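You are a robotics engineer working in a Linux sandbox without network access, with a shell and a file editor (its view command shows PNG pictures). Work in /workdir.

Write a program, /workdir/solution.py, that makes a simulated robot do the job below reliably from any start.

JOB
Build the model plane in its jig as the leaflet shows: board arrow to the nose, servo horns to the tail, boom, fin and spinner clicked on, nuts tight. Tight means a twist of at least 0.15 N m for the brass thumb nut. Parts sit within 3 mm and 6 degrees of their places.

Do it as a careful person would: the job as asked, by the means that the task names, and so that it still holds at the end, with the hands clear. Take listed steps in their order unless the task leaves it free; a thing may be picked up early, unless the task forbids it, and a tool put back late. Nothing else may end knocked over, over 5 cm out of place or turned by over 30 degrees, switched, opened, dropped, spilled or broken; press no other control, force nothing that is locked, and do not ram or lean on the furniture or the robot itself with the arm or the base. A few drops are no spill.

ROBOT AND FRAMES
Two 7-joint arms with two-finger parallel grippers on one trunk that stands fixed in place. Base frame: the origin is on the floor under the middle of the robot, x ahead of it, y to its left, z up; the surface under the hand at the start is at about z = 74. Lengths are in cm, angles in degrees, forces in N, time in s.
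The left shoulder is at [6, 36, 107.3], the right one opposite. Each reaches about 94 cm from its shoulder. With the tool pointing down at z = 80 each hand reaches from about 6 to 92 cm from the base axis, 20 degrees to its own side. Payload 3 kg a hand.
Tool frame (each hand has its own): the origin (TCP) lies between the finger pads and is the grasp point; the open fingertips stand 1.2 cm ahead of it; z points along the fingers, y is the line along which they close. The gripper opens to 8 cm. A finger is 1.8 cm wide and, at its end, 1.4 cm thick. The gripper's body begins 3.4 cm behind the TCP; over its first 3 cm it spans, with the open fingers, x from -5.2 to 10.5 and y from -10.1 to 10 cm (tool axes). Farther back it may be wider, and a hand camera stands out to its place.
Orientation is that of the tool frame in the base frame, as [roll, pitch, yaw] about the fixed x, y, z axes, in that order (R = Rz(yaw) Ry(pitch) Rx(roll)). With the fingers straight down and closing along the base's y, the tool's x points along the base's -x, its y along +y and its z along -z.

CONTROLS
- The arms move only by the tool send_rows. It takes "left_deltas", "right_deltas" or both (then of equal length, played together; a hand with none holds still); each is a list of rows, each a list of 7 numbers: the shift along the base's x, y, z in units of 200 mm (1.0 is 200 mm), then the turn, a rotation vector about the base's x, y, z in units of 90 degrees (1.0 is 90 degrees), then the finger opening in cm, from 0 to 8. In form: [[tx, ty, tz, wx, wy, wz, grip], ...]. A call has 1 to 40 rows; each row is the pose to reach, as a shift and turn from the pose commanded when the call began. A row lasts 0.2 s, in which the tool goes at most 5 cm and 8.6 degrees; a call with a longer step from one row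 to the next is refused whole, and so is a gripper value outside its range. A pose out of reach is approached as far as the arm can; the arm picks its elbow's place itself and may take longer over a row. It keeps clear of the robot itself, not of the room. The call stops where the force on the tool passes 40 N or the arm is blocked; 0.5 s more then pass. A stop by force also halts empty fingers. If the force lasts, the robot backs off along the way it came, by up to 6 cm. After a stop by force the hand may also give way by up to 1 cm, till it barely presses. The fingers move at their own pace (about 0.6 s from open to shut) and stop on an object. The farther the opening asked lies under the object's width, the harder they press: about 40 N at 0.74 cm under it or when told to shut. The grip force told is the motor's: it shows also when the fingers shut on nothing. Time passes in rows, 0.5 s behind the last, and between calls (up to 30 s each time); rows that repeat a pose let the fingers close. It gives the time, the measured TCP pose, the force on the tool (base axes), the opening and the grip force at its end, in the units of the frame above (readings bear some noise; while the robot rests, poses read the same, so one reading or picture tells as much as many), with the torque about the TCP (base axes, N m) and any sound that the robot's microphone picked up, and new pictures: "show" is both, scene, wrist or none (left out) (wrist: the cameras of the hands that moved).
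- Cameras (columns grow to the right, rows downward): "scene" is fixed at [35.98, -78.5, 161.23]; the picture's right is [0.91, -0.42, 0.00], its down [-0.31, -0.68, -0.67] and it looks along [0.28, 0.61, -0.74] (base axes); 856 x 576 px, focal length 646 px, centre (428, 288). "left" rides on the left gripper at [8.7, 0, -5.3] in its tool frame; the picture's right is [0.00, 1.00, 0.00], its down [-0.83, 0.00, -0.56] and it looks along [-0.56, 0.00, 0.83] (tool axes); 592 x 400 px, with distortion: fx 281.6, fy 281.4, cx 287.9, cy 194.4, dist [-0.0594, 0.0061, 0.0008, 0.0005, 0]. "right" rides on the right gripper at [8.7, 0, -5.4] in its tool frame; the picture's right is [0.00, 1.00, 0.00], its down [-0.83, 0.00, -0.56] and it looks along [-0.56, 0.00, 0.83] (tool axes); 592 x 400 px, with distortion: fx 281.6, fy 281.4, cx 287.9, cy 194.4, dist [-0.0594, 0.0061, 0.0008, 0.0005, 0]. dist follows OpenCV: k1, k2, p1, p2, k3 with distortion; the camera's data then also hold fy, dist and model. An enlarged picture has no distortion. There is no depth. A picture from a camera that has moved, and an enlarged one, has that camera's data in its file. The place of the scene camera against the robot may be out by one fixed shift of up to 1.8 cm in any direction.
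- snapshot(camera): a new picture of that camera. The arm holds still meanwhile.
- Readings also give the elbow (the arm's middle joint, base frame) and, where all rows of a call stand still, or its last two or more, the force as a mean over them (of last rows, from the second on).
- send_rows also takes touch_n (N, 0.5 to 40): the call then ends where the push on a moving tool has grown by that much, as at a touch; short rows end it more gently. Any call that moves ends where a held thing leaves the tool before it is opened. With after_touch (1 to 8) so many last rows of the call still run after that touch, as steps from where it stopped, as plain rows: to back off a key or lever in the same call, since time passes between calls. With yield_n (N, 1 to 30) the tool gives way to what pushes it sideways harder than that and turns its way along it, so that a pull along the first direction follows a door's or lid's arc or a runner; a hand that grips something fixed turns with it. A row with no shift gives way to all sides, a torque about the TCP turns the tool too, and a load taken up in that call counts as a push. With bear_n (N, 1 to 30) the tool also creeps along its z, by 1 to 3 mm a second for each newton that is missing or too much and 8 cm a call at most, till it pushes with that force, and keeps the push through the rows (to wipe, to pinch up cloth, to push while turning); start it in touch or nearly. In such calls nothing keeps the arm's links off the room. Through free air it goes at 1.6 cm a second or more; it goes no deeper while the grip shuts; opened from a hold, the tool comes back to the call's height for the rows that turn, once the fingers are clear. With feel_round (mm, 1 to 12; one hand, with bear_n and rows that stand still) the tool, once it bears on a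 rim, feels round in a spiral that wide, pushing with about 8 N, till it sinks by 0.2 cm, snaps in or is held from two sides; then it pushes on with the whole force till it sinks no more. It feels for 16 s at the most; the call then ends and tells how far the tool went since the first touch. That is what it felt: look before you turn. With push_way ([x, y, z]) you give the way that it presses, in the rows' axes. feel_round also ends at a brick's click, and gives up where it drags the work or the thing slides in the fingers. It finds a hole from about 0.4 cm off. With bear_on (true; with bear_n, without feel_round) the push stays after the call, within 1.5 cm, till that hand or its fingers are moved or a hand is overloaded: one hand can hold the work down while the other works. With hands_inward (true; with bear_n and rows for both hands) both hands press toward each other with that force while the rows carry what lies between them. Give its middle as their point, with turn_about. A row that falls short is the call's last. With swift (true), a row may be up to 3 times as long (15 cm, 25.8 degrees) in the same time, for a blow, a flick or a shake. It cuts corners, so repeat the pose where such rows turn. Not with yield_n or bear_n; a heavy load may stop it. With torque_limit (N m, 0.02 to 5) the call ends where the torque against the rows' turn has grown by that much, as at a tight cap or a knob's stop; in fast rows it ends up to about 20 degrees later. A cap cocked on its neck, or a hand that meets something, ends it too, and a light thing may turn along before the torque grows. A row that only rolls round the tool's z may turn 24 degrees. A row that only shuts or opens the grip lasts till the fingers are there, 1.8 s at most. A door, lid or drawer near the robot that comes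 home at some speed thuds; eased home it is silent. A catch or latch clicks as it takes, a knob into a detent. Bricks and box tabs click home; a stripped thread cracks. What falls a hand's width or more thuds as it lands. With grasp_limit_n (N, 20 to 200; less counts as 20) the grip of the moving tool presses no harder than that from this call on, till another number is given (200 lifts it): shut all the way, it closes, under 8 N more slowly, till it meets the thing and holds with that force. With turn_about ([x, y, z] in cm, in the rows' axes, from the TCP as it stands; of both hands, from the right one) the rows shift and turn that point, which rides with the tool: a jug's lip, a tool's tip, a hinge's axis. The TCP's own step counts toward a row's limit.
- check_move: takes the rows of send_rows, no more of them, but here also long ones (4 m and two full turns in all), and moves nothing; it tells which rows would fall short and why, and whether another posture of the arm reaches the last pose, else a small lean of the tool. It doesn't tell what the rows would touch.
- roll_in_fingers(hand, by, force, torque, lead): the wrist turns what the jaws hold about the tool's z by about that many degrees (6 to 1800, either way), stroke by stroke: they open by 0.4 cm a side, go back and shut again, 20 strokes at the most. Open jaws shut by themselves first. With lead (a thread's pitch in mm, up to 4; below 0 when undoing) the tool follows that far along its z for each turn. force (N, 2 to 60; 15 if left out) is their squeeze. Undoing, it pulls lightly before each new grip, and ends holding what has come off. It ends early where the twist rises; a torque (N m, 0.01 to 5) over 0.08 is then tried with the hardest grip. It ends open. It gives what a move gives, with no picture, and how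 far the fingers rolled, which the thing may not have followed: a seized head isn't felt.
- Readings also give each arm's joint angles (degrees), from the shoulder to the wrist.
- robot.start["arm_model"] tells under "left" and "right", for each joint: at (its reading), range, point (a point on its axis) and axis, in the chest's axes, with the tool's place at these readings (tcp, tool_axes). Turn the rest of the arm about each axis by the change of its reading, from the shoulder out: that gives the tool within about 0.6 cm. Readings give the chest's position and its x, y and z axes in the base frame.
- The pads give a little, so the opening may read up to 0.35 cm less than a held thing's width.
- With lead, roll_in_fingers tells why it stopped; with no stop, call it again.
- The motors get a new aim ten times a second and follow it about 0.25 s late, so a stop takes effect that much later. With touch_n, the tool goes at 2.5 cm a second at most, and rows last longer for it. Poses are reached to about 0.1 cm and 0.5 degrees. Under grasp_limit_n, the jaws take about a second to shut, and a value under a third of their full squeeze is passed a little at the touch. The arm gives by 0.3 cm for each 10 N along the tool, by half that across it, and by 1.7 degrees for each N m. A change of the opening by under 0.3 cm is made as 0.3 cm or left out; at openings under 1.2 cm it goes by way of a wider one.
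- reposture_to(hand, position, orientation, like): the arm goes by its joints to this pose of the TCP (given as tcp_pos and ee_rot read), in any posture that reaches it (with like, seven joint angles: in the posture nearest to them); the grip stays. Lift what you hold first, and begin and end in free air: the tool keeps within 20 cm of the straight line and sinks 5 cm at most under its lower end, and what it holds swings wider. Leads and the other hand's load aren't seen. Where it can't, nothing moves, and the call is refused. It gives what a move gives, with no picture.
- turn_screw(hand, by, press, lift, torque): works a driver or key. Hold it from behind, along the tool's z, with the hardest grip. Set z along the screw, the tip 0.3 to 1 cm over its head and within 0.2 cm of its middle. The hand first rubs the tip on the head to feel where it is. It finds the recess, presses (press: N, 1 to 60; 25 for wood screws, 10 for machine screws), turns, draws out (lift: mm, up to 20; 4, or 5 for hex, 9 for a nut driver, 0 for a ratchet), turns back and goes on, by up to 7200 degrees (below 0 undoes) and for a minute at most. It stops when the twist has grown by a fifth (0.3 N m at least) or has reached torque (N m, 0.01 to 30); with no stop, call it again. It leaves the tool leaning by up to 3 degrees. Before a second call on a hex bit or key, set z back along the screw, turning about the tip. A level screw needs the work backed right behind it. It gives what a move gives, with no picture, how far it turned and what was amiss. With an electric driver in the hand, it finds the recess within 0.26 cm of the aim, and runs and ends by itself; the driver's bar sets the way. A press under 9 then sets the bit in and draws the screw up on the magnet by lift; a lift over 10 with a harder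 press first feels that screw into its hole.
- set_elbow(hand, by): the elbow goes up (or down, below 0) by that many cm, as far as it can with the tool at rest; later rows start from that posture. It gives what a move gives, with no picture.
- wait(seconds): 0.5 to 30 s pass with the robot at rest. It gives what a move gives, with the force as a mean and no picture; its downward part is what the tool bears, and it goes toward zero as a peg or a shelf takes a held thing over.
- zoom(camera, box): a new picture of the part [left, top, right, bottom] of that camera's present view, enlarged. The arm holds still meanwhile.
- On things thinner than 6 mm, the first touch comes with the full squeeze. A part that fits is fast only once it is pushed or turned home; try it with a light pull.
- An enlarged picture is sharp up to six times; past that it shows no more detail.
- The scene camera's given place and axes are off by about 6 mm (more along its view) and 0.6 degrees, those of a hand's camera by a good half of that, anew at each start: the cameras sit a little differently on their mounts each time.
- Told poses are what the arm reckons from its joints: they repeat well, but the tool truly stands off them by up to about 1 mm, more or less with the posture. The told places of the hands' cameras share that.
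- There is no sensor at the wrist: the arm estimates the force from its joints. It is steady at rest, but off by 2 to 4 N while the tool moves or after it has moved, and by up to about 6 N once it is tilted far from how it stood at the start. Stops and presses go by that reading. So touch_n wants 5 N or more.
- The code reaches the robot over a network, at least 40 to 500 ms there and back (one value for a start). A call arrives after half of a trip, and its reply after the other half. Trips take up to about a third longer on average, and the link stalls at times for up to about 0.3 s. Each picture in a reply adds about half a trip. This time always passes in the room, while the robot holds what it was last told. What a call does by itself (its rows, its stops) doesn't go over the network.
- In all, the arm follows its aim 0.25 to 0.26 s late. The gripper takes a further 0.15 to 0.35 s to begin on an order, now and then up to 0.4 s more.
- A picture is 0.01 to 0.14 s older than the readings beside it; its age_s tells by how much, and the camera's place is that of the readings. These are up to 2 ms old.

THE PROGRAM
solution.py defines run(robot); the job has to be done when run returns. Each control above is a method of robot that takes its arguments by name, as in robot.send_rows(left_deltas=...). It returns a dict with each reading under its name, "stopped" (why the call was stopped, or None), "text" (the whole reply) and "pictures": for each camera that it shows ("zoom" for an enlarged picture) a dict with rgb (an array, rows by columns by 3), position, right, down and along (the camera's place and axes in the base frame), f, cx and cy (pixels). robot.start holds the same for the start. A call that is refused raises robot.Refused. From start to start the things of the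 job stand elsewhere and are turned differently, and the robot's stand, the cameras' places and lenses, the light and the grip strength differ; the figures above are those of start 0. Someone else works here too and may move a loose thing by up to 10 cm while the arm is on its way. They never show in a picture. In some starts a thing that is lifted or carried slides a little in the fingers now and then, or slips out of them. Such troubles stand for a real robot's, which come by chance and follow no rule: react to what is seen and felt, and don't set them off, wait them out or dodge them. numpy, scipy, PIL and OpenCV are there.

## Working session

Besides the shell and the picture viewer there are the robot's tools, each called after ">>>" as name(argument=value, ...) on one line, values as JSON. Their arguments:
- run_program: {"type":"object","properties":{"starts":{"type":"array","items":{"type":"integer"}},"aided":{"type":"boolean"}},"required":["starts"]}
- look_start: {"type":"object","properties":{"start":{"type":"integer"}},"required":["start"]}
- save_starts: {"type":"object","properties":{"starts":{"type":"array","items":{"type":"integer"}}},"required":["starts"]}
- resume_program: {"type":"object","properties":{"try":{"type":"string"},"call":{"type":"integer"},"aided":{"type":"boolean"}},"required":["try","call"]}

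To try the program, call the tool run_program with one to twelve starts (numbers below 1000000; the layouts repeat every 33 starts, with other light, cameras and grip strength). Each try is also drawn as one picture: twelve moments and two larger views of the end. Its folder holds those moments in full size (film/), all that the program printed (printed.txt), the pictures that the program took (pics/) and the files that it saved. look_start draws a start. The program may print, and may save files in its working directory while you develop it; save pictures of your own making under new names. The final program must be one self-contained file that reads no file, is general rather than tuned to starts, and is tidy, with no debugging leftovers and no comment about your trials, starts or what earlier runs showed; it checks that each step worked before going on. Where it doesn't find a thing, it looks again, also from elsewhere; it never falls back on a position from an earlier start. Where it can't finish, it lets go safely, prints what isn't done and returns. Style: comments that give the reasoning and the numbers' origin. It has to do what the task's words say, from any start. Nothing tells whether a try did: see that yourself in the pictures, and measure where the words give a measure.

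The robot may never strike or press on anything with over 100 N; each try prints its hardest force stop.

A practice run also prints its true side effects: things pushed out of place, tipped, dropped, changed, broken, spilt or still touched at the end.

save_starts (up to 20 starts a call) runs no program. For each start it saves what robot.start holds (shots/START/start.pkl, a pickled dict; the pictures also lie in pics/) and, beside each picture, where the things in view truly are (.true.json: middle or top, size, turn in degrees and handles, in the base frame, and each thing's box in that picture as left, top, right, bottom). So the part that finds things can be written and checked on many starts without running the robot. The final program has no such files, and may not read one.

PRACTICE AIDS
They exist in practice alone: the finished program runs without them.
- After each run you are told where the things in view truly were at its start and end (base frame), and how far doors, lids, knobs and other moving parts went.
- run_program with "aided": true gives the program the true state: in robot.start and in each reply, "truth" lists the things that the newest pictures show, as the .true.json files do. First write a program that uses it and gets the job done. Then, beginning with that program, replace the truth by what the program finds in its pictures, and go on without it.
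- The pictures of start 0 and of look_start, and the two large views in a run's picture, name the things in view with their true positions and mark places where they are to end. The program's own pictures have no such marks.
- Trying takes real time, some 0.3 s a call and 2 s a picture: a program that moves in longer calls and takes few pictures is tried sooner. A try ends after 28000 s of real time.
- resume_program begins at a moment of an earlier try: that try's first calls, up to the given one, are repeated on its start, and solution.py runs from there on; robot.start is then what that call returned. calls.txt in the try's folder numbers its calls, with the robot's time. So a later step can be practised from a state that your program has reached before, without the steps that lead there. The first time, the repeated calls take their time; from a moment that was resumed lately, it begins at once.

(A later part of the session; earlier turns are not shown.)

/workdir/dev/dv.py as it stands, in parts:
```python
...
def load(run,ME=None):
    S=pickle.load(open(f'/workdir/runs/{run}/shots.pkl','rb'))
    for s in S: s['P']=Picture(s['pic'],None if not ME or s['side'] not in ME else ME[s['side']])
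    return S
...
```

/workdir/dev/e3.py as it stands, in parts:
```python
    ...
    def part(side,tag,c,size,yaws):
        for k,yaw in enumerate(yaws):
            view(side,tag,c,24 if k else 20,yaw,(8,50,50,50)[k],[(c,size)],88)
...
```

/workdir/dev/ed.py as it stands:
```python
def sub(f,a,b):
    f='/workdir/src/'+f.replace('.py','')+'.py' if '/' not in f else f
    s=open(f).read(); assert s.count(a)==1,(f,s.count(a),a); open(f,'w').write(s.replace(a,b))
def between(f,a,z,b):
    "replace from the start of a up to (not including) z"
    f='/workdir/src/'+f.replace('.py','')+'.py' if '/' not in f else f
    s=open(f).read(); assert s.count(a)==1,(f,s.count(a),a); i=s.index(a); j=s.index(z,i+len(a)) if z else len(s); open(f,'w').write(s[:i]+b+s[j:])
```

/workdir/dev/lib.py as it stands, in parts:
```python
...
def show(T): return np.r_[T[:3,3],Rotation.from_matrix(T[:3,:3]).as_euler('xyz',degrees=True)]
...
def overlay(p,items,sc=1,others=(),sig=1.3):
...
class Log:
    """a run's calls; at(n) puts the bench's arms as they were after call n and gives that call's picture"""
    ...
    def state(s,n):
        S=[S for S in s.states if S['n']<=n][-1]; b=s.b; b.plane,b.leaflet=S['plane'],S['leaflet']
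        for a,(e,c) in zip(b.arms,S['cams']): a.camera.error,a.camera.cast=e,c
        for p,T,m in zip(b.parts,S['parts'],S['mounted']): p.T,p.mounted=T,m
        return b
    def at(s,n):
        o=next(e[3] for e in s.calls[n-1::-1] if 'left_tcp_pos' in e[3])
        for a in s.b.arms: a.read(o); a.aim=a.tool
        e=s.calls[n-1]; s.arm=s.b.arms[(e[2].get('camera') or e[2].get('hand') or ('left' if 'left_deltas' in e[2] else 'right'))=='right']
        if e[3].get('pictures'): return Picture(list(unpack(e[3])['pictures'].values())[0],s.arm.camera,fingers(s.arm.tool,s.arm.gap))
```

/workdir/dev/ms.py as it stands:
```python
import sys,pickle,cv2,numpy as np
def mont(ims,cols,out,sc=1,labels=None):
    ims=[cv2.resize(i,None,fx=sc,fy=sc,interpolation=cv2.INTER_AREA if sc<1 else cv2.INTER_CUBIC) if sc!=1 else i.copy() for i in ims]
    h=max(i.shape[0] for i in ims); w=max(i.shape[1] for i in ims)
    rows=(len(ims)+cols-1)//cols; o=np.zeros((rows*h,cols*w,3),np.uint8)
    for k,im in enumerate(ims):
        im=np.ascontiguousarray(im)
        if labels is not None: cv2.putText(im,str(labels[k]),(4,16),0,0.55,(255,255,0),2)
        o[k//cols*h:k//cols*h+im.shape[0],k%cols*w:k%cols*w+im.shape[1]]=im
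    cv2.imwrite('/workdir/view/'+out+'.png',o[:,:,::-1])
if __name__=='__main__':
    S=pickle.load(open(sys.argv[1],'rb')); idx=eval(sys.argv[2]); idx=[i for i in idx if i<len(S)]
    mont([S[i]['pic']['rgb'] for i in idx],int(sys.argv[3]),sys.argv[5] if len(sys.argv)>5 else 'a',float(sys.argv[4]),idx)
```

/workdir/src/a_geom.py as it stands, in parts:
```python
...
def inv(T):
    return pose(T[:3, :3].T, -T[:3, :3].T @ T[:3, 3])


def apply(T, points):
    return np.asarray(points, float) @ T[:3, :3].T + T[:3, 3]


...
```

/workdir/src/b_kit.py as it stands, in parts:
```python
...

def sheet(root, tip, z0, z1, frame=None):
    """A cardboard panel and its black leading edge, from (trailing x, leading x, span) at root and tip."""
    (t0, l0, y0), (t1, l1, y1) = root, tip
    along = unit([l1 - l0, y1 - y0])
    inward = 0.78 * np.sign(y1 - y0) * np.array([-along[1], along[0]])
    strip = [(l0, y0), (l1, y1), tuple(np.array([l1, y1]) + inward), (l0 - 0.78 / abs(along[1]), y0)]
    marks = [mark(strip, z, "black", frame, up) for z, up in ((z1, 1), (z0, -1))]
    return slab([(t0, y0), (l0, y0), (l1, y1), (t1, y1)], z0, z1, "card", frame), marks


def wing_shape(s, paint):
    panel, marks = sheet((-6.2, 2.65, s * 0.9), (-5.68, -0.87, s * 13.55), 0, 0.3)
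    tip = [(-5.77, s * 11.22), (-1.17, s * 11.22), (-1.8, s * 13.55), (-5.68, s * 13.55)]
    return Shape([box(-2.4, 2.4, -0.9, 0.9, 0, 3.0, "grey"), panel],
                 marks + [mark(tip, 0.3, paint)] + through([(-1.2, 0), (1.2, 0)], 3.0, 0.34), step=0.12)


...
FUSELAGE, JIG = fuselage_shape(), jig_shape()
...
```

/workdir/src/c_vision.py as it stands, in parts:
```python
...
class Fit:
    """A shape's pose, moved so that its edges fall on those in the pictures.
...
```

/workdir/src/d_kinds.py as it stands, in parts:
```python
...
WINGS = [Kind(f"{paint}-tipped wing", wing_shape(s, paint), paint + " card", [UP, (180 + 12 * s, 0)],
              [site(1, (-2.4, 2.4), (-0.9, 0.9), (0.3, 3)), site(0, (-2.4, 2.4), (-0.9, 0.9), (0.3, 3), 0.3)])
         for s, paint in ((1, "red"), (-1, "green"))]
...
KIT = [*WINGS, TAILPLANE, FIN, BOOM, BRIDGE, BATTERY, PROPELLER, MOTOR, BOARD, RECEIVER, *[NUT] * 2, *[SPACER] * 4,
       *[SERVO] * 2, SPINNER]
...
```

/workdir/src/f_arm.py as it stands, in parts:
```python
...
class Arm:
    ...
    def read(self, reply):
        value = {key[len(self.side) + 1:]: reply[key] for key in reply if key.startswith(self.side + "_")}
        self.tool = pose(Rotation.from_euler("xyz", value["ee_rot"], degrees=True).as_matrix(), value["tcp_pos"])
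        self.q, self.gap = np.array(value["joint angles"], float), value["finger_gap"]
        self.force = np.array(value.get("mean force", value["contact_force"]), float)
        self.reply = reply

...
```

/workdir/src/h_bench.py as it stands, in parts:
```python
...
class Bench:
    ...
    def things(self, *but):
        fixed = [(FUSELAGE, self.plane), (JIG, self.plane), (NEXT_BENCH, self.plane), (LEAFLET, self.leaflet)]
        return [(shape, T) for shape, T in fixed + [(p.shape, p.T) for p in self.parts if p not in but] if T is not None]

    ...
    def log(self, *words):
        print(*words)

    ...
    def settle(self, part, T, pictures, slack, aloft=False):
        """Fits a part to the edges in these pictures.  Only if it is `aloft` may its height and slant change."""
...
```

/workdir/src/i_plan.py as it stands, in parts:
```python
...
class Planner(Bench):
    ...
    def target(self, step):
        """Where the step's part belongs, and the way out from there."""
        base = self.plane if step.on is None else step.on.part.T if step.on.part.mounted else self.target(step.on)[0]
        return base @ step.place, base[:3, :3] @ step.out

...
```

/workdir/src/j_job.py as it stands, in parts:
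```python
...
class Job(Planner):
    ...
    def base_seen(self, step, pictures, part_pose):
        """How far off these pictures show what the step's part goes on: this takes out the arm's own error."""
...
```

```bash
cd /workdir; cat > dev/k16.py <<'E'
exec(open('/workdir/dev/lib.py').read())
import re
ims=[]
for r in sys.argv[1:]:
    L=Log(r); lines=open(L.d+'/log.txt').read().splitlines(); done=set()
    for i,l in enumerate(lines):
        m=re.match(r'(\d+) (red|green)-tipped wing (mount|move) (.) \S+ (\S+)',l)
        if not m or m[2] in done: continue
        s=[int(x.split()[0]) for x in lines[i+1:i+3] if ' sight' in x]
        if len(s)<2 or 'shut' not in lines[i+3]: continue
        done.add(m[2]); b=L.state(int(m[1])); part=b.parts[m[2]=='green']
        P=[L.at(n) for n in (s[0]-1,s[0],s[1]-1,s[1])]
        T=b.settle(part,part.T,P,0.5).T; T=b.settle(part,T,P,0.3).T
        blk=lambda p:(np.abs(p[:,1])<0.92)&(np.abs(p[:,0])<2.45); pan=lambda p:~blk(p)
        A=Fit(part.shape,T,P,(.3,.3,.3,3,3,3),0.4,T,T[:3,3],b.things(part),blk); B=Fit(part.shape,T,P,(.3,.3,.3,3,3,3),0.6,T,T[:3,3],b.things(part),pan)
        print(r,m[2],m[4],m[5][:4],lines[i+3].split()[3],'blk %.2f'%A.support,show(inv(T)@A.T),'pan %.2f'%B.support,show(inv(T)@B.T))
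        if len(ims)<6: ims.append(overlay(P[1],[(part.shape,A.T)],2)[200:700,300:900])
mont(ims,3,'a',1)
E
python dev/k16.py 036_start87 035_start85 036_start103 036_start102 035_start86 035_start76 036_start106 034_start66 035_start78
```

```text
036_start87 red r w4.8 4.58 blk 0.51 [-0.    0.01  0.    0.13 -0.02  0.02] pan 0.71 [-0.05  0.01  0.04  0.06 -0.9  -0.14]
036_start87 green r w1.8 1.77 blk 0.55 [ 0.06  0.01 -0.02  0.23 -0.79 -0.1 ] pan 0.55 [ 0.06  0.07  0.05 -0.14 -0.42 -0.02]
035_start85 red r w4.8 4.58 blk 0.58 [-0.03  0.11  0.02  1.21  0.22 -0.1 ] pan 0.61 [-0.03  0.13  0.5  -0.52 -5.01  0.1 ]
035_start85 green r w1.8 1.77 blk 0.69 [-0.02 -0.01 -0.03 -0.2  -0.18 -0.1 ] pan 0.54 [ 0.03  0.02  0.05  0.14 -0.02 -0.03]
036_start103 red r w4.8 4.63 blk 0.54 [-0.02 -0.09  0.05 -1.24  0.21  0.14] pan 0.75 [-0.05 -0.04  0.05  0.02 -0.7  -0.23]
036_start103 green l w4.8 4.64 blk 0.64 [ 0.    0.04 -0.02  0.6  -0.07 -0.26] pan 0.70 [-0.01 -0.01  0.02  0.23 -0.06  0.06]
036_start102 red r w1.8 1.77 blk 0.65 [-0.02  0.01 -0.02  0.12  0.11  0.08] pan 0.61 [ 0.03 -0.04  0.08 -0.1  -0.42  0.01]
036_start102 green r w1.8 1.76 blk 0.64 [-0.01 -0.01 -0.03 -0.08 -0.18 -0.04] pan 0.53 [ 0.06  0.04  0.08  0.07 -0.52 -0.09]
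035_start86 red r w4.8 4.66 blk 0.53 [-0.02 -0.05  0.   -1.04  0.13  0.49] pan 0.77 [ 0.01  0.01 -0.02  0.11  0.06  0.07]
035_start86 green r w1.8 1.78 blk 0.64 [-0.01 -0.01 -0.05 -0.04  0.46 -0.05] pan 0.55 [ 0.08  0.07  0.09 -0.   -0.61 -0.1 ]
035_start76 red r w4.8 4.67 blk 0.65 [-0.    0.    0.    0.1   0.05  0.1 ] pan 0.76 [-0.04 -0.02  0.05 -0.12 -0.64 -0.2 ]
035_start76 green l w1.8 1.77 blk 0.67 [-0.01  0.    0.    0.09 -0.08 -0.03] pan 0.71 [-0.06  0.03  0.1   0.51  0.52  0.32]
036_start106 red r w4.8 4.66 blk 0.55 [-0.03 -0.06  0.03 -0.55  0.1   0.31] pan 0.74 [-0.02 -0.03  0.    0.05 -0.04 -0.24]
036_start106 green r w1.8 1.77 blk 0.65 [-0.01 -0.01 -0.04 -0.22 -0.23  0.06] pan 0.55 [ 0.07  0.03  0.11  0.19 -0.6  -0.21]
034_start66 red r w1.8 1.76 blk 0.65 [ 0.03  0.01 -0.03  0.09 -0.63 -0.04] pan 0.57 [ 0.06 -0.02  0.09 -0.16 -0.4   0.14]
034_start66 green r w4.8 4.67 blk 0.54 [ 0.    0.01 -0.01  0.2  -0.17 -0.18] pan 0.68 [-0.02 -0.02  0.08  0.53 -0.43  0.07]
035_start78 red r w1.8 1.76 blk 0.64 [ 0.01  0.01 -0.    0.12  0.05 -0.04] pan 0.56 [-0.26  0.05 -0.46  0.68  2.74 -0.92]
035_start78 green l w1.8 1.76 blk 0.62 [-0.01  0.01  0.01  0.29  0.02  0.16] pan 0.72 [-0.05  0.03  0.11  0.66  0.96  0.17]
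```

View /workdir/view/a.png

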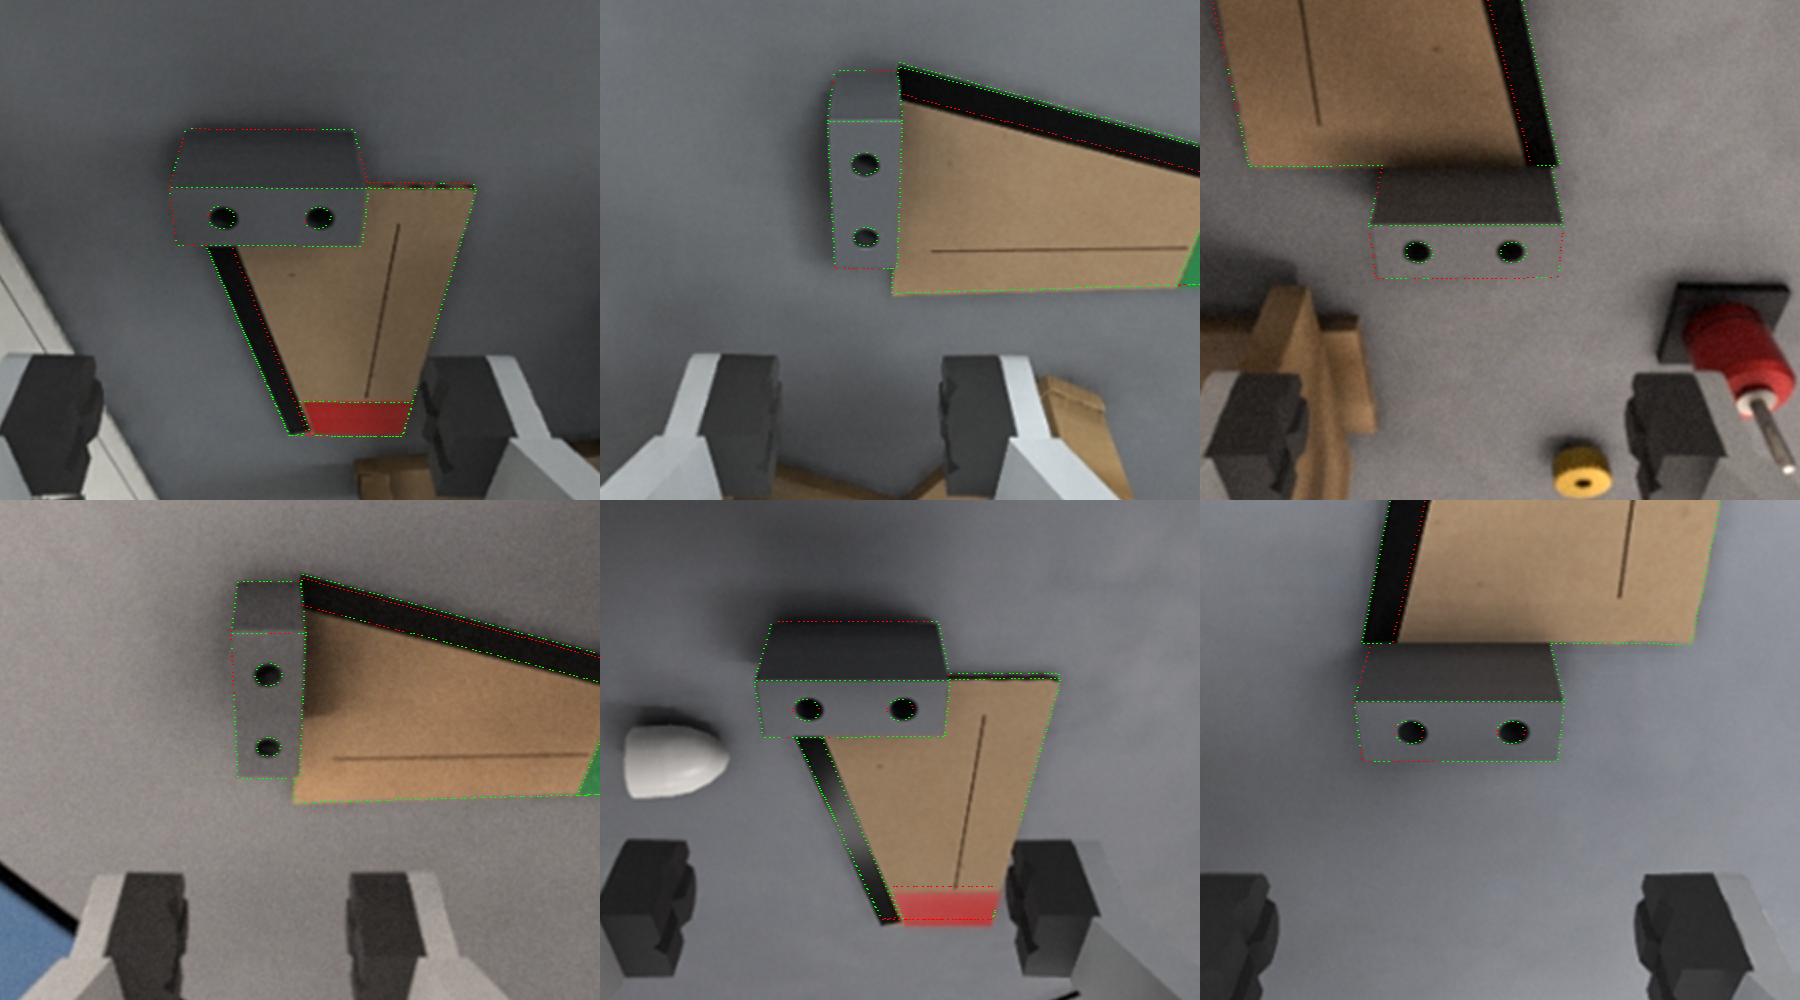

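```bash
cd /workdir; cat > dev/k17.py <<'E'
"collect on-table sight pictures of card parts with block-only poses"
exec(open('/workdir/dev/lib.py').read())
import re
out=[]
for r in sorted(glob.glob('runs/03[456]_*')):
    L=Log(r); lines=open(L.d+'/log.txt').read().splitlines(); done=set()
    for i,l in enumerate(lines):
        m=re.match(r'(\d+) (red-tipped wing|green-tipped wing|tailplane|fin) (mount|move) (.) \S+ (\S+)',l)
        if not m or m[2] in done: continue
        s=[int(x.split()[0]) for x in lines[i+1:i+3] if ' sight' in x]
        if len(s)<2 or 'shut' not in lines[i+3]: continue
        done.add(m[2]); b=L.state(int(m[1])); part=next(p for p in b.parts if p.kind.name==m[2])
        if part.T is None: continue
        P=[L.at(n) for n in (s[0]-1,s[0],s[1]-1,s[1])]
        T=b.settle(part,part.T,P,0.5).T; T=b.settle(part,T,P,0.3).T
        if m[2]!='fin':
            blk=lambda p:(np.abs(p[:,1])<0.92)&(np.abs(p[:,0])<2.45)
            T=Fit(part.shape,T,P,(.3,.3,.03,.1,.1,1),0.3,T,T[:3,3],b.things(part),blk).T
        for p in P: p.__dict__.pop('smooth',None)
        out.append((r,m[2],T,[(p.rgb,p.f,p.centre,p.T) for p in P]))
pickle.dump(out,open('dev/cards.pkl','wb')); print(len(out))
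E
python dev/k17.py
cat > dev/k18.py <<'E'
exec(open('/workdir/dev/lib.py').read())
D=pickle.load(open('dev/cards.pkl','rb')); name=sys.argv[1]; x0,x1,y0,y1,z=map(float,sys.argv[2:7]); S=float(sys.argv[7]); ims=[]
shape=next(k.shape for k in KIT if k.name.startswith(name))
for r,n,T,P in D:
    if not n.startswith(name): continue
    X_,Y_=np.meshgrid(np.arange(x0,x1,1/S),np.arange(y0,y1,1/S)); W=apply(T,np.stack([X_,Y_,z+0*X_],-1))
    best=None
    for rgb,f,c,C in P:
        l=apply(inv(C),W); uv=c+f*l[...,:2]/l[...,2:]; ins=((uv>0)&(uv<(rgb.shape[1],rgb.shape[0]))).all(-1).mean()
        sc=ins**3*f/l[...,2].mean()
        if best is None or sc>best[0]: best=(sc,rgb,uv,apply(inv(T),C[:3,3]))
    im=cv2.remap(best[1],best[2].astype(np.float32),None,cv2.INTER_CUBIC)
    im=np.clip((im/255.)**0.7*255,0,255).astype(np.uint8)
    for a in shape.at[np.abs(shape.at[:,2]-z)<0.02]:
        u,v=int((a[0]-x0)*S),int((a[1]-y0)*S)
        if 0<=u<im.shape[1] and 0<=v<im.shape[0]: im[v,u]=(0,255,0)
    cv2.putText(im,str(best[3].round()),(4,14),0,0.45,(255,255,0)); ims.append((best[0],np.arctan2(best[3][1],best[3][0]),im))
ims=sorted(sorted(ims,key=lambda t:-t[0])[:12],key=lambda t:t[1])
mont([i[2] for i in ims],4,'a',1)
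E
python dev/k18.py red 0 3.6 0.3 4 0.3 100
```

```text
90
```

View /workdir/view/a.png

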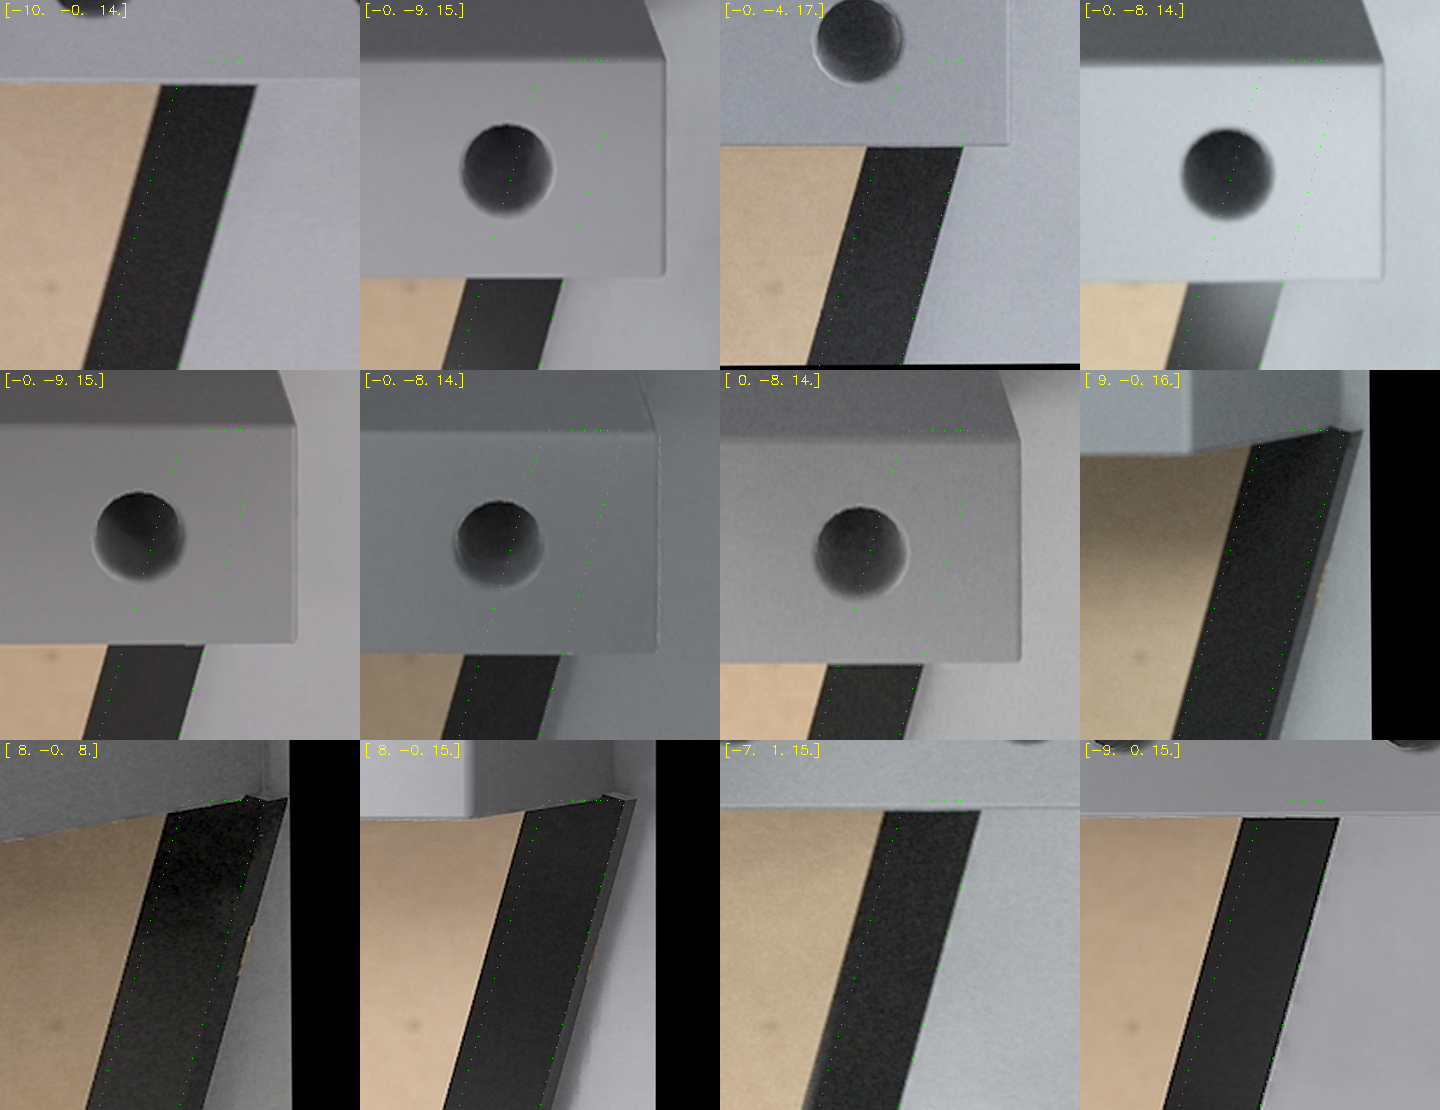

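```bash
cd /workdir; sed -i 's/\[:12\],key/[:int(sys.argv[8])],key/; s/mont(\[i\[2\] for i in ims\],4,/mont([i[2] for i in ims],int(sys.argv[9]),/' dev/k18.py; python dev/k18.py green -7 3.5 -14.3 0 0.3 45 6 3; cp view/a.png view/b.png; python dev/k18.py tail -3.2 3.4 -8.2 8.2 0.3 45 5 5
```

```text
(no output)
```

View /workdir/view/b.png

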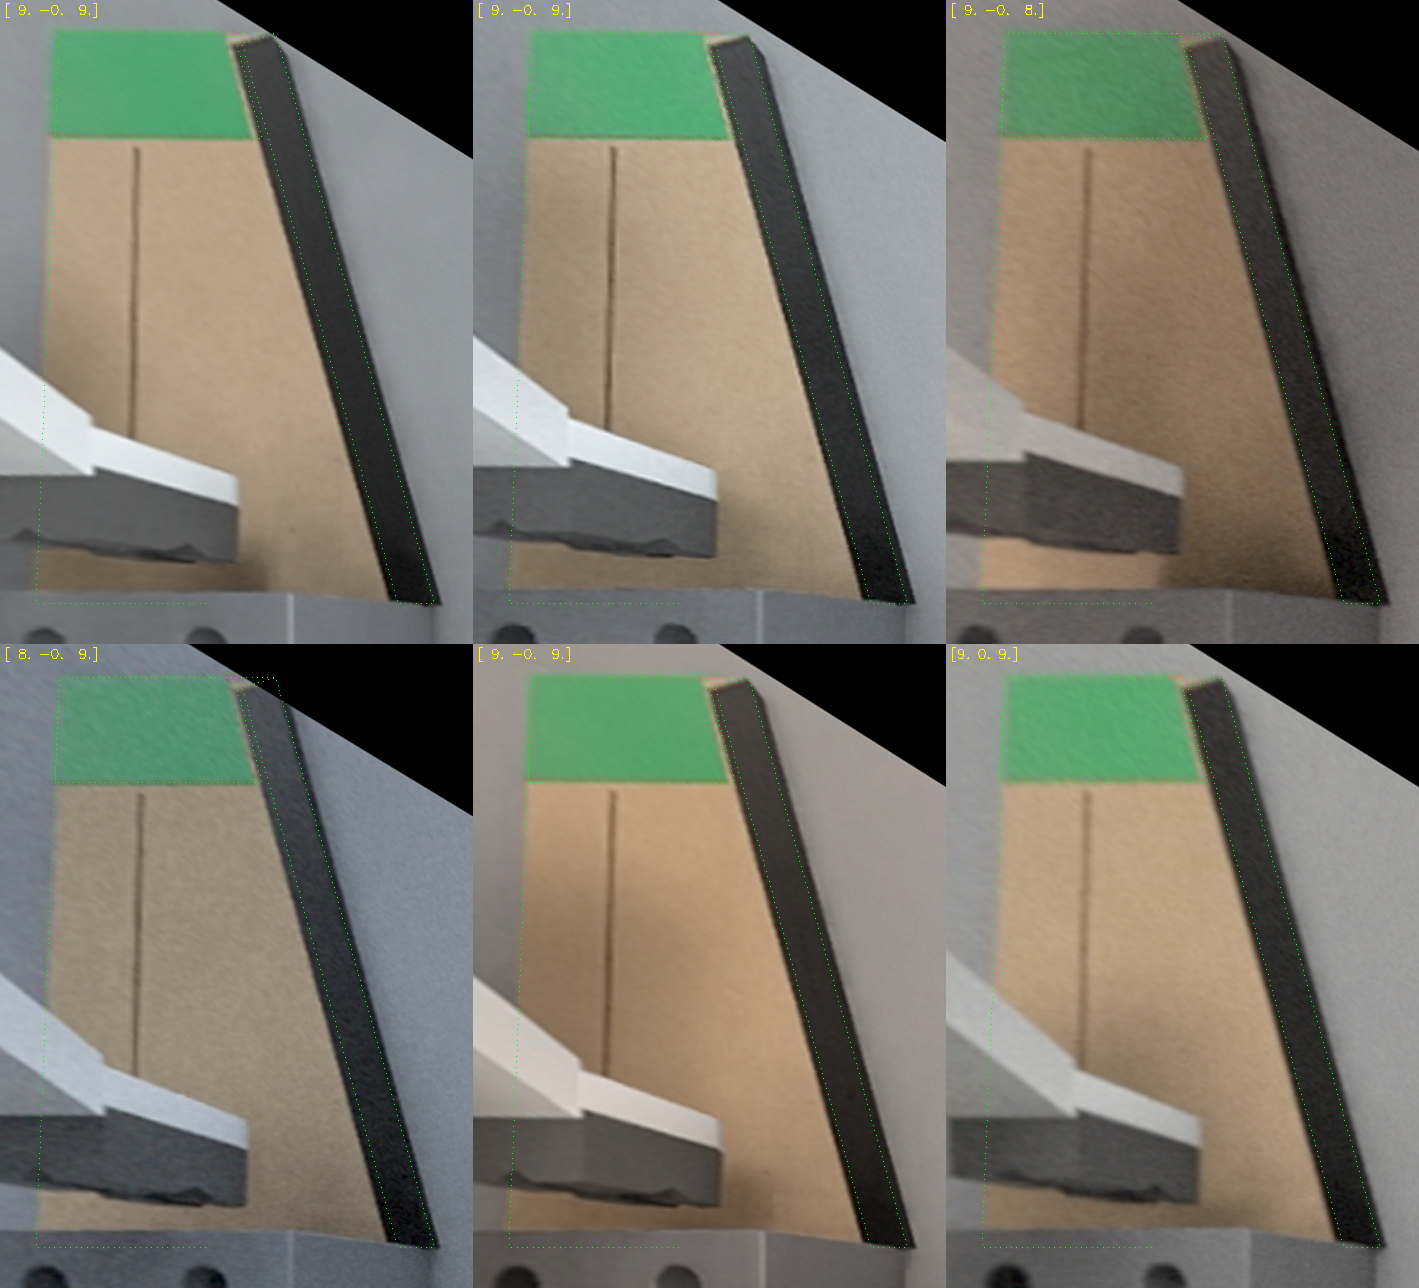

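View /workdir/view/a.png

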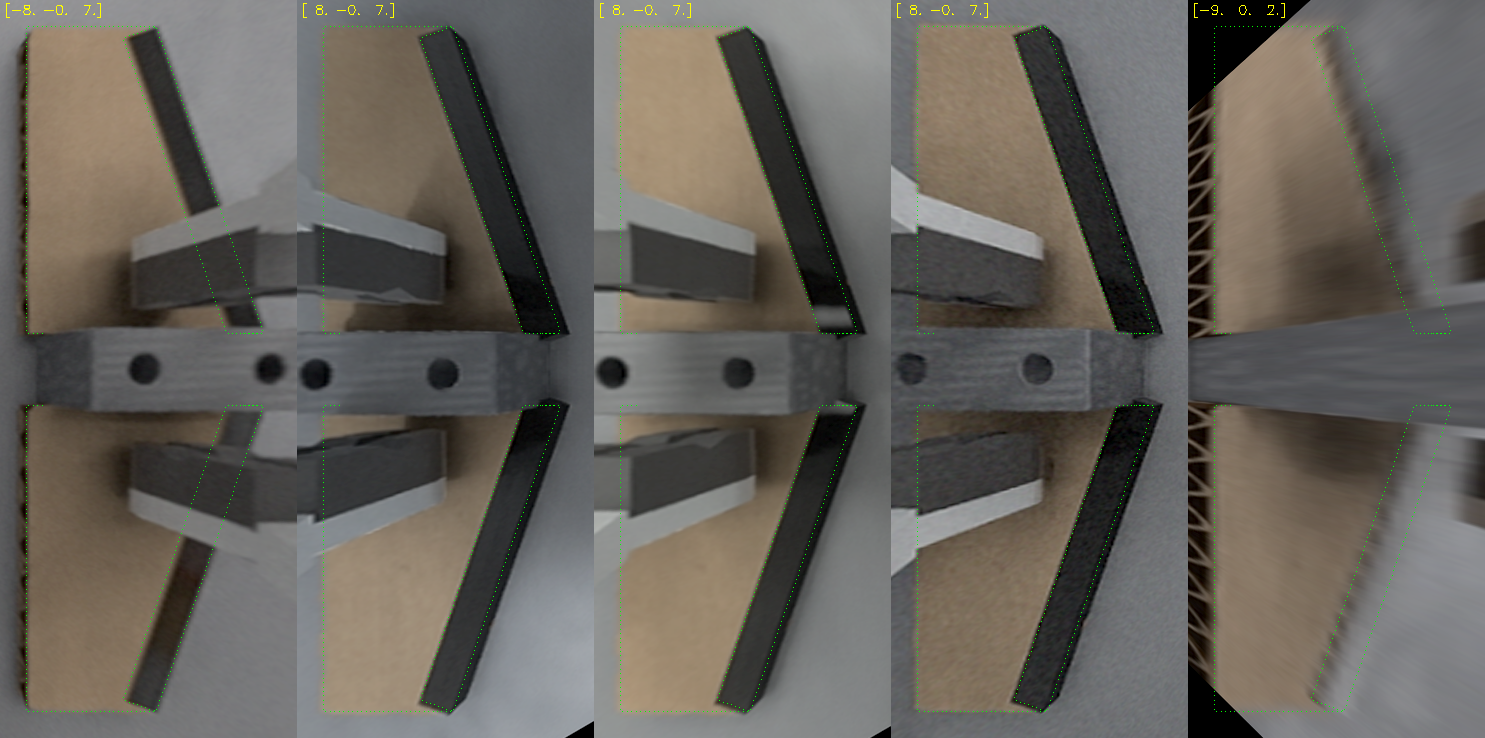

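```bash
cd /workdir; mkdir -p bak/c11; cp src/*.py bak/c11/; python - <<'E'
exec(open('/workdir/dev/ed.py').read())
sub('b_kit','def sheet(root, tip, z0, z1, frame=None):','def sheet(root, tip, z0, z1, frame=None, edging=0.78):')
sub('b_kit','inward = 0.78 * np.sign','inward = edging * np.sign')
sub('b_kit','(l0 - 0.78 / abs(along[1]), y0)','(l0 - edging / abs(along[1]), y0)')
sub('b_kit','(-5.68, -0.87, s * 13.55), 0, 0.3)','(-5.68, -0.87, s * 13.55), 0, 0.3, edging=0.92)')
sub('b_kit','(-1.8, s * 13.55)','(-1.93, s * 13.55)')
E
cat > dev/k19.py <<'E'
exec(open('/workdir/dev/lib.py').read())
import re
ims=[]
for r,n in (('036_start103',917),('035_start85',None),('035_start86',None)):
    L=Log(r); lines=open(L.d+'/log.txt').read().splitlines()
    if n is None:
        i=next(i for i,l in enumerate(lines) if 'red-tipped wing mount' in l); n=next(int(l.split()[0]) for l in lines[i:] if ' seat' in l)
    b=L.state(n); b.log=print; step=next(s for s in b.steps if s.kind is WINGS[0]); P=[L.at(n-1),L.at(n)]
    seat=b.target(step)[0]; step.part.T=seat; drift=b.base_seen(step,P,seat)
    fit=Fit(step.kind.shape,drift@seat,P,(.3,.3,.4,1.5,1.5,1.5),0.7,b.plane,seat[:3,3],[(s,drift@T) for s,T in b.things(step.part)])
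    print(r,n,fit.support,fit.moved[:3],np.degrees(fit.moved[3:]))
    ims+=[overlay(p,[(step.kind.shape,drift@seat),(FUSELAGE,drift@b.plane)],1.5) for p in P]
mont(ims,2,'a',1)
E
python dev/k19.py
```

```text
  base 0.70/651 [-0.07  0.03  0.03] [0.03 0.12 0.03] [0.06 0.04 0.11]
036_start103 917 0.760569369400599 [ 0.12  0.28 -0.29] [ 0.42 -0.51  0.32]
  base 0.82/474 [-0.01 -0.03  0.04] [ 0.05 -0.46  0.09] [0.13 0.04 0.13]
035_start85 413 0.8191492311697987 [ 0.11 -0.21 -0.26] [ 0.68 -0.03  0.31]
  base 0.73/645 [-0.08 -0.01  0.04] [-0.01  0.21 -0.06] [0.06 0.04 0.09]
035_start86 464 0.8211401494470099 [ 0.06  0.04 -0.04] [0.17 0.02 0.57]
```

View /workdir/view/a.png

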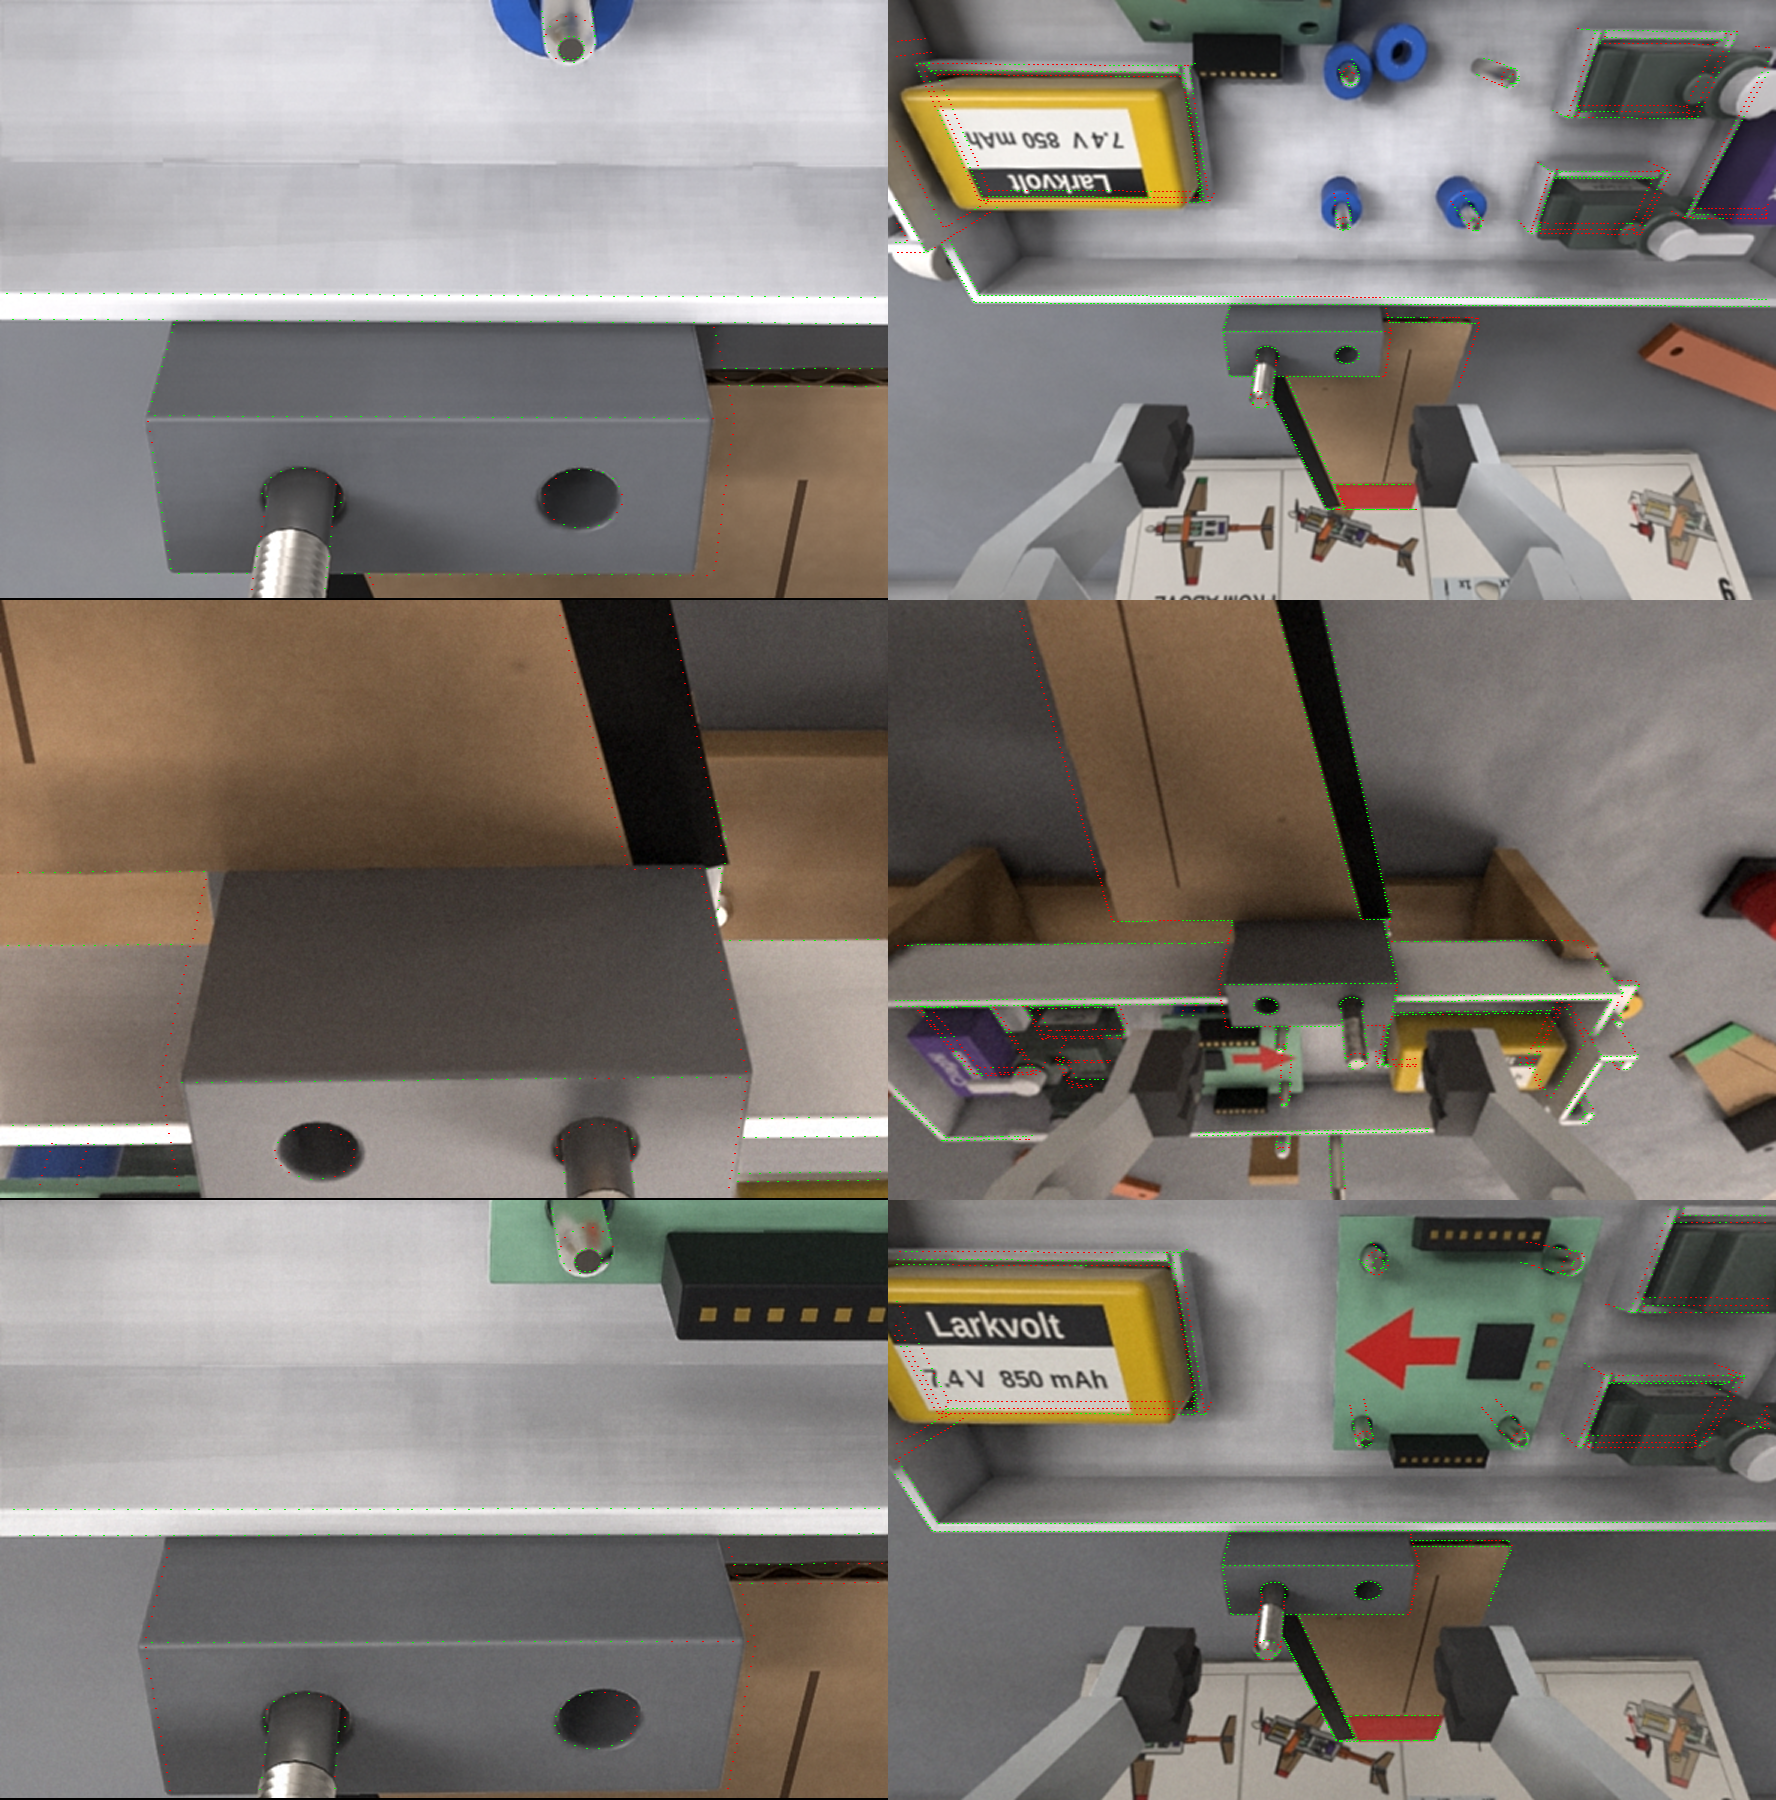

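```bash
cd /workdir; ls shots | tr '\n' ' '; ls shots/0 shots/0/pics; python - <<'E'
import json,glob,collections
S=collections.defaultdict(list)
for d in sorted(glob.glob('/workdir/shots/*'),key=lambda s:int(s.split('/')[-1])):
    seen={}
    for f in glob.glob(d+'/**/*.true.json',recursive=True):
        j=json.load(open(f)); 
        for t in (j if isinstance(j,list) else j.get('things',j)):
            seen[t['name']]=t
    for n,t in seen.items(): S[n].append((d.split('/')[-1],t.get('size')))
for n,v in S.items():
    if 'wing' in n or 'fusel' in n or 'boom' in n or 'batt' in n: print(n,' '.join(f"{a}:{b}" for a,b in v)[:900].replace(', ',','))
E
```

```text
0 1 10 11 12 13 14 15 16 17 18 19 2 20 21 22 3 4 5 6 7 8 9 shots/0:
pics
start.pkl

shots/0/pics:
000_left.json
000_left.png
000_left.true.json
000_right.json
000_right.png
000_right.true.json
000_scene.json
000_scene.png
000_scene.true.json
yellow battery 0:[6.2,3.0,2.2] 1:[6.2,3.0,2.2] 2:[6.2,3.0,2.2] 3:[6.2,3.0,2.2] 4:[6.2,3.0,2.2] 5:[6.2,3.0,2.2] 6:[6.2,3.0,2.2] 7:[6.2,3.0,2.2] 8:[6.2,3.0,2.2] 9:[6.2,3.0,2.2] 10:[6.2,3.0,2.2] 11:[6.2,3.0,2.2] 12:[6.2,3.0,2.2] 13:[6.2,3.0,2.2] 14:[6.2,3.0,2.2] 15:[6.2,3.0,2.2] 16:[6.2,3.0,2.2] 17:[6.2,3.0,2.2] 18:[6.2,3.0,2.2] 19:[6.2,3.0,2.2] 20:[6.2,3.0,2.2] 21:[6.2,3.0,2.2] 22:[6.2,3.0,2.2]
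green-tipped wing 0:[8.8,14.4,3.0] 1:[8.8,14.4,3.0] 2:[8.8,14.4,3.0] 3:[8.8,14.4,3.0] 4:[8.8,14.4,3.0] 5:[8.8,14.4,3.0] 6:[8.8,14.4,3.0] 7:[8.8,14.4,3.0] 8:[8.8,14.4,3.0] 9:[8.8,14.4,3.0] 10:[8.8,14.4,3.0] 11:[8.8,14.4,3.0] 12:[8.8,14.4,3.0] 13:[8.8,14.4,3.0] 14:[8.8,14.4,3.0] 15:[8.8,14.4,3.0] 16:[8.8,14.4,3.0] 17:[8.8,14.4,3.0] 18:[8.8,14.4,3.0] 19:[8.8,14.4,3.0] 20:[8.8,14.4,3.0] 21:[8.8,14.4,3.0] 22:[8.8,14.4,3.0]
red-tipped wing 0:[8.8,14.4,3.0] 1:[8.8,14.4,3.0] 2:[8.8,14.4,3.0] 3:[8.8,14.4,3.0] 4:[8.8,14.4,3.0] 5:[8.8,14.4,3.0] 6:[8.8,14.4,3.0] 7:[8.8,14.4,3.0] 8:[8.8,14.4,3.0] 9:[8.8,14.4,3.0] 10:[8.8,14.4,3.0] 11:[8.8,14.4,3.0] 12:[8.8,14.4,3.0] 13:[8.8,14.4,3.0] 14:[8.8,14.4,3.0] 15:[8.8,14.4,3.0] 16:[8.8,14.4,3.0] 17:[8.8,14.4,3.0] 18:[8.8,14.4,3.0] 19:[8.8,14.4,3.0] 20:[8.8,14.4,3.0] 21:[8.8,14.4,3.0] 22:[8.8,14.4,3.0]
wing bridge 0:[2.6,13.4,0.8] 1:[2.6,13.4,0.8] 2:[2.6,13.4,0.8] 3:[2.6,13.4,0.8] 4:[2.6,13.4,0.8] 5:[2.6,13.4,0.8] 6:[2.6,13.4,0.8] 7:[2.6,13.4,0.8] 8:[2.6,13.4,0.8] 9:[2.6,13.4,0.8] 10:[2.6,13.4,0.8] 11:[2.6,13.4,0.8] 12:[2.6,13.4,0.8] 13:[2.6,13.4,0.8] 14:[2.6,13.4,0.8] 15:[2.6,13.4,0.8] 16:[2.6,13.4,0.8] 17:[2.6,13.4,0.8] 18:[2.6,13.4,0.8] 19:[2.6,13.4,0.8] 20:[2.6,13.4,0.8] 21:[2.6,13.4,0.8] 22:[2.6,13.4,0.8]
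tail boom 0:[17.8,2.0,3.8] 1:[17.8,2.0,3.8] 2:[17.8,2.0,3.8] 3:[17.8,2.0,3.8] 4:[17.8,2.0,3.8] 5:[17.8,2.0,3.8] 6:[17.8,2.0,3.8] 7:[17.8,2.0,3.8] 8:[17.8,2.0,3.8] 9:[17.8,2.0,3.8] 10:[17.8,2.0,3.8] 11:[17.8,2.0,3.8] 12:[17.8,2.0,3.8] 13:[17.8,2.0,3.8] 14:[17.8,2.0,3.8] 15:[17.8,2.0,3.8] 16:[17.8,2.0,3.8] 17:[17.8,2.0,3.8] 18:[17.8,2.0,3.8] 19:[17.8,2.0,3.8] 20:[17.8,2.0,3.8] 21:[17.8,2.0,3.8] 22:[17.8,2.0,3.8]
```

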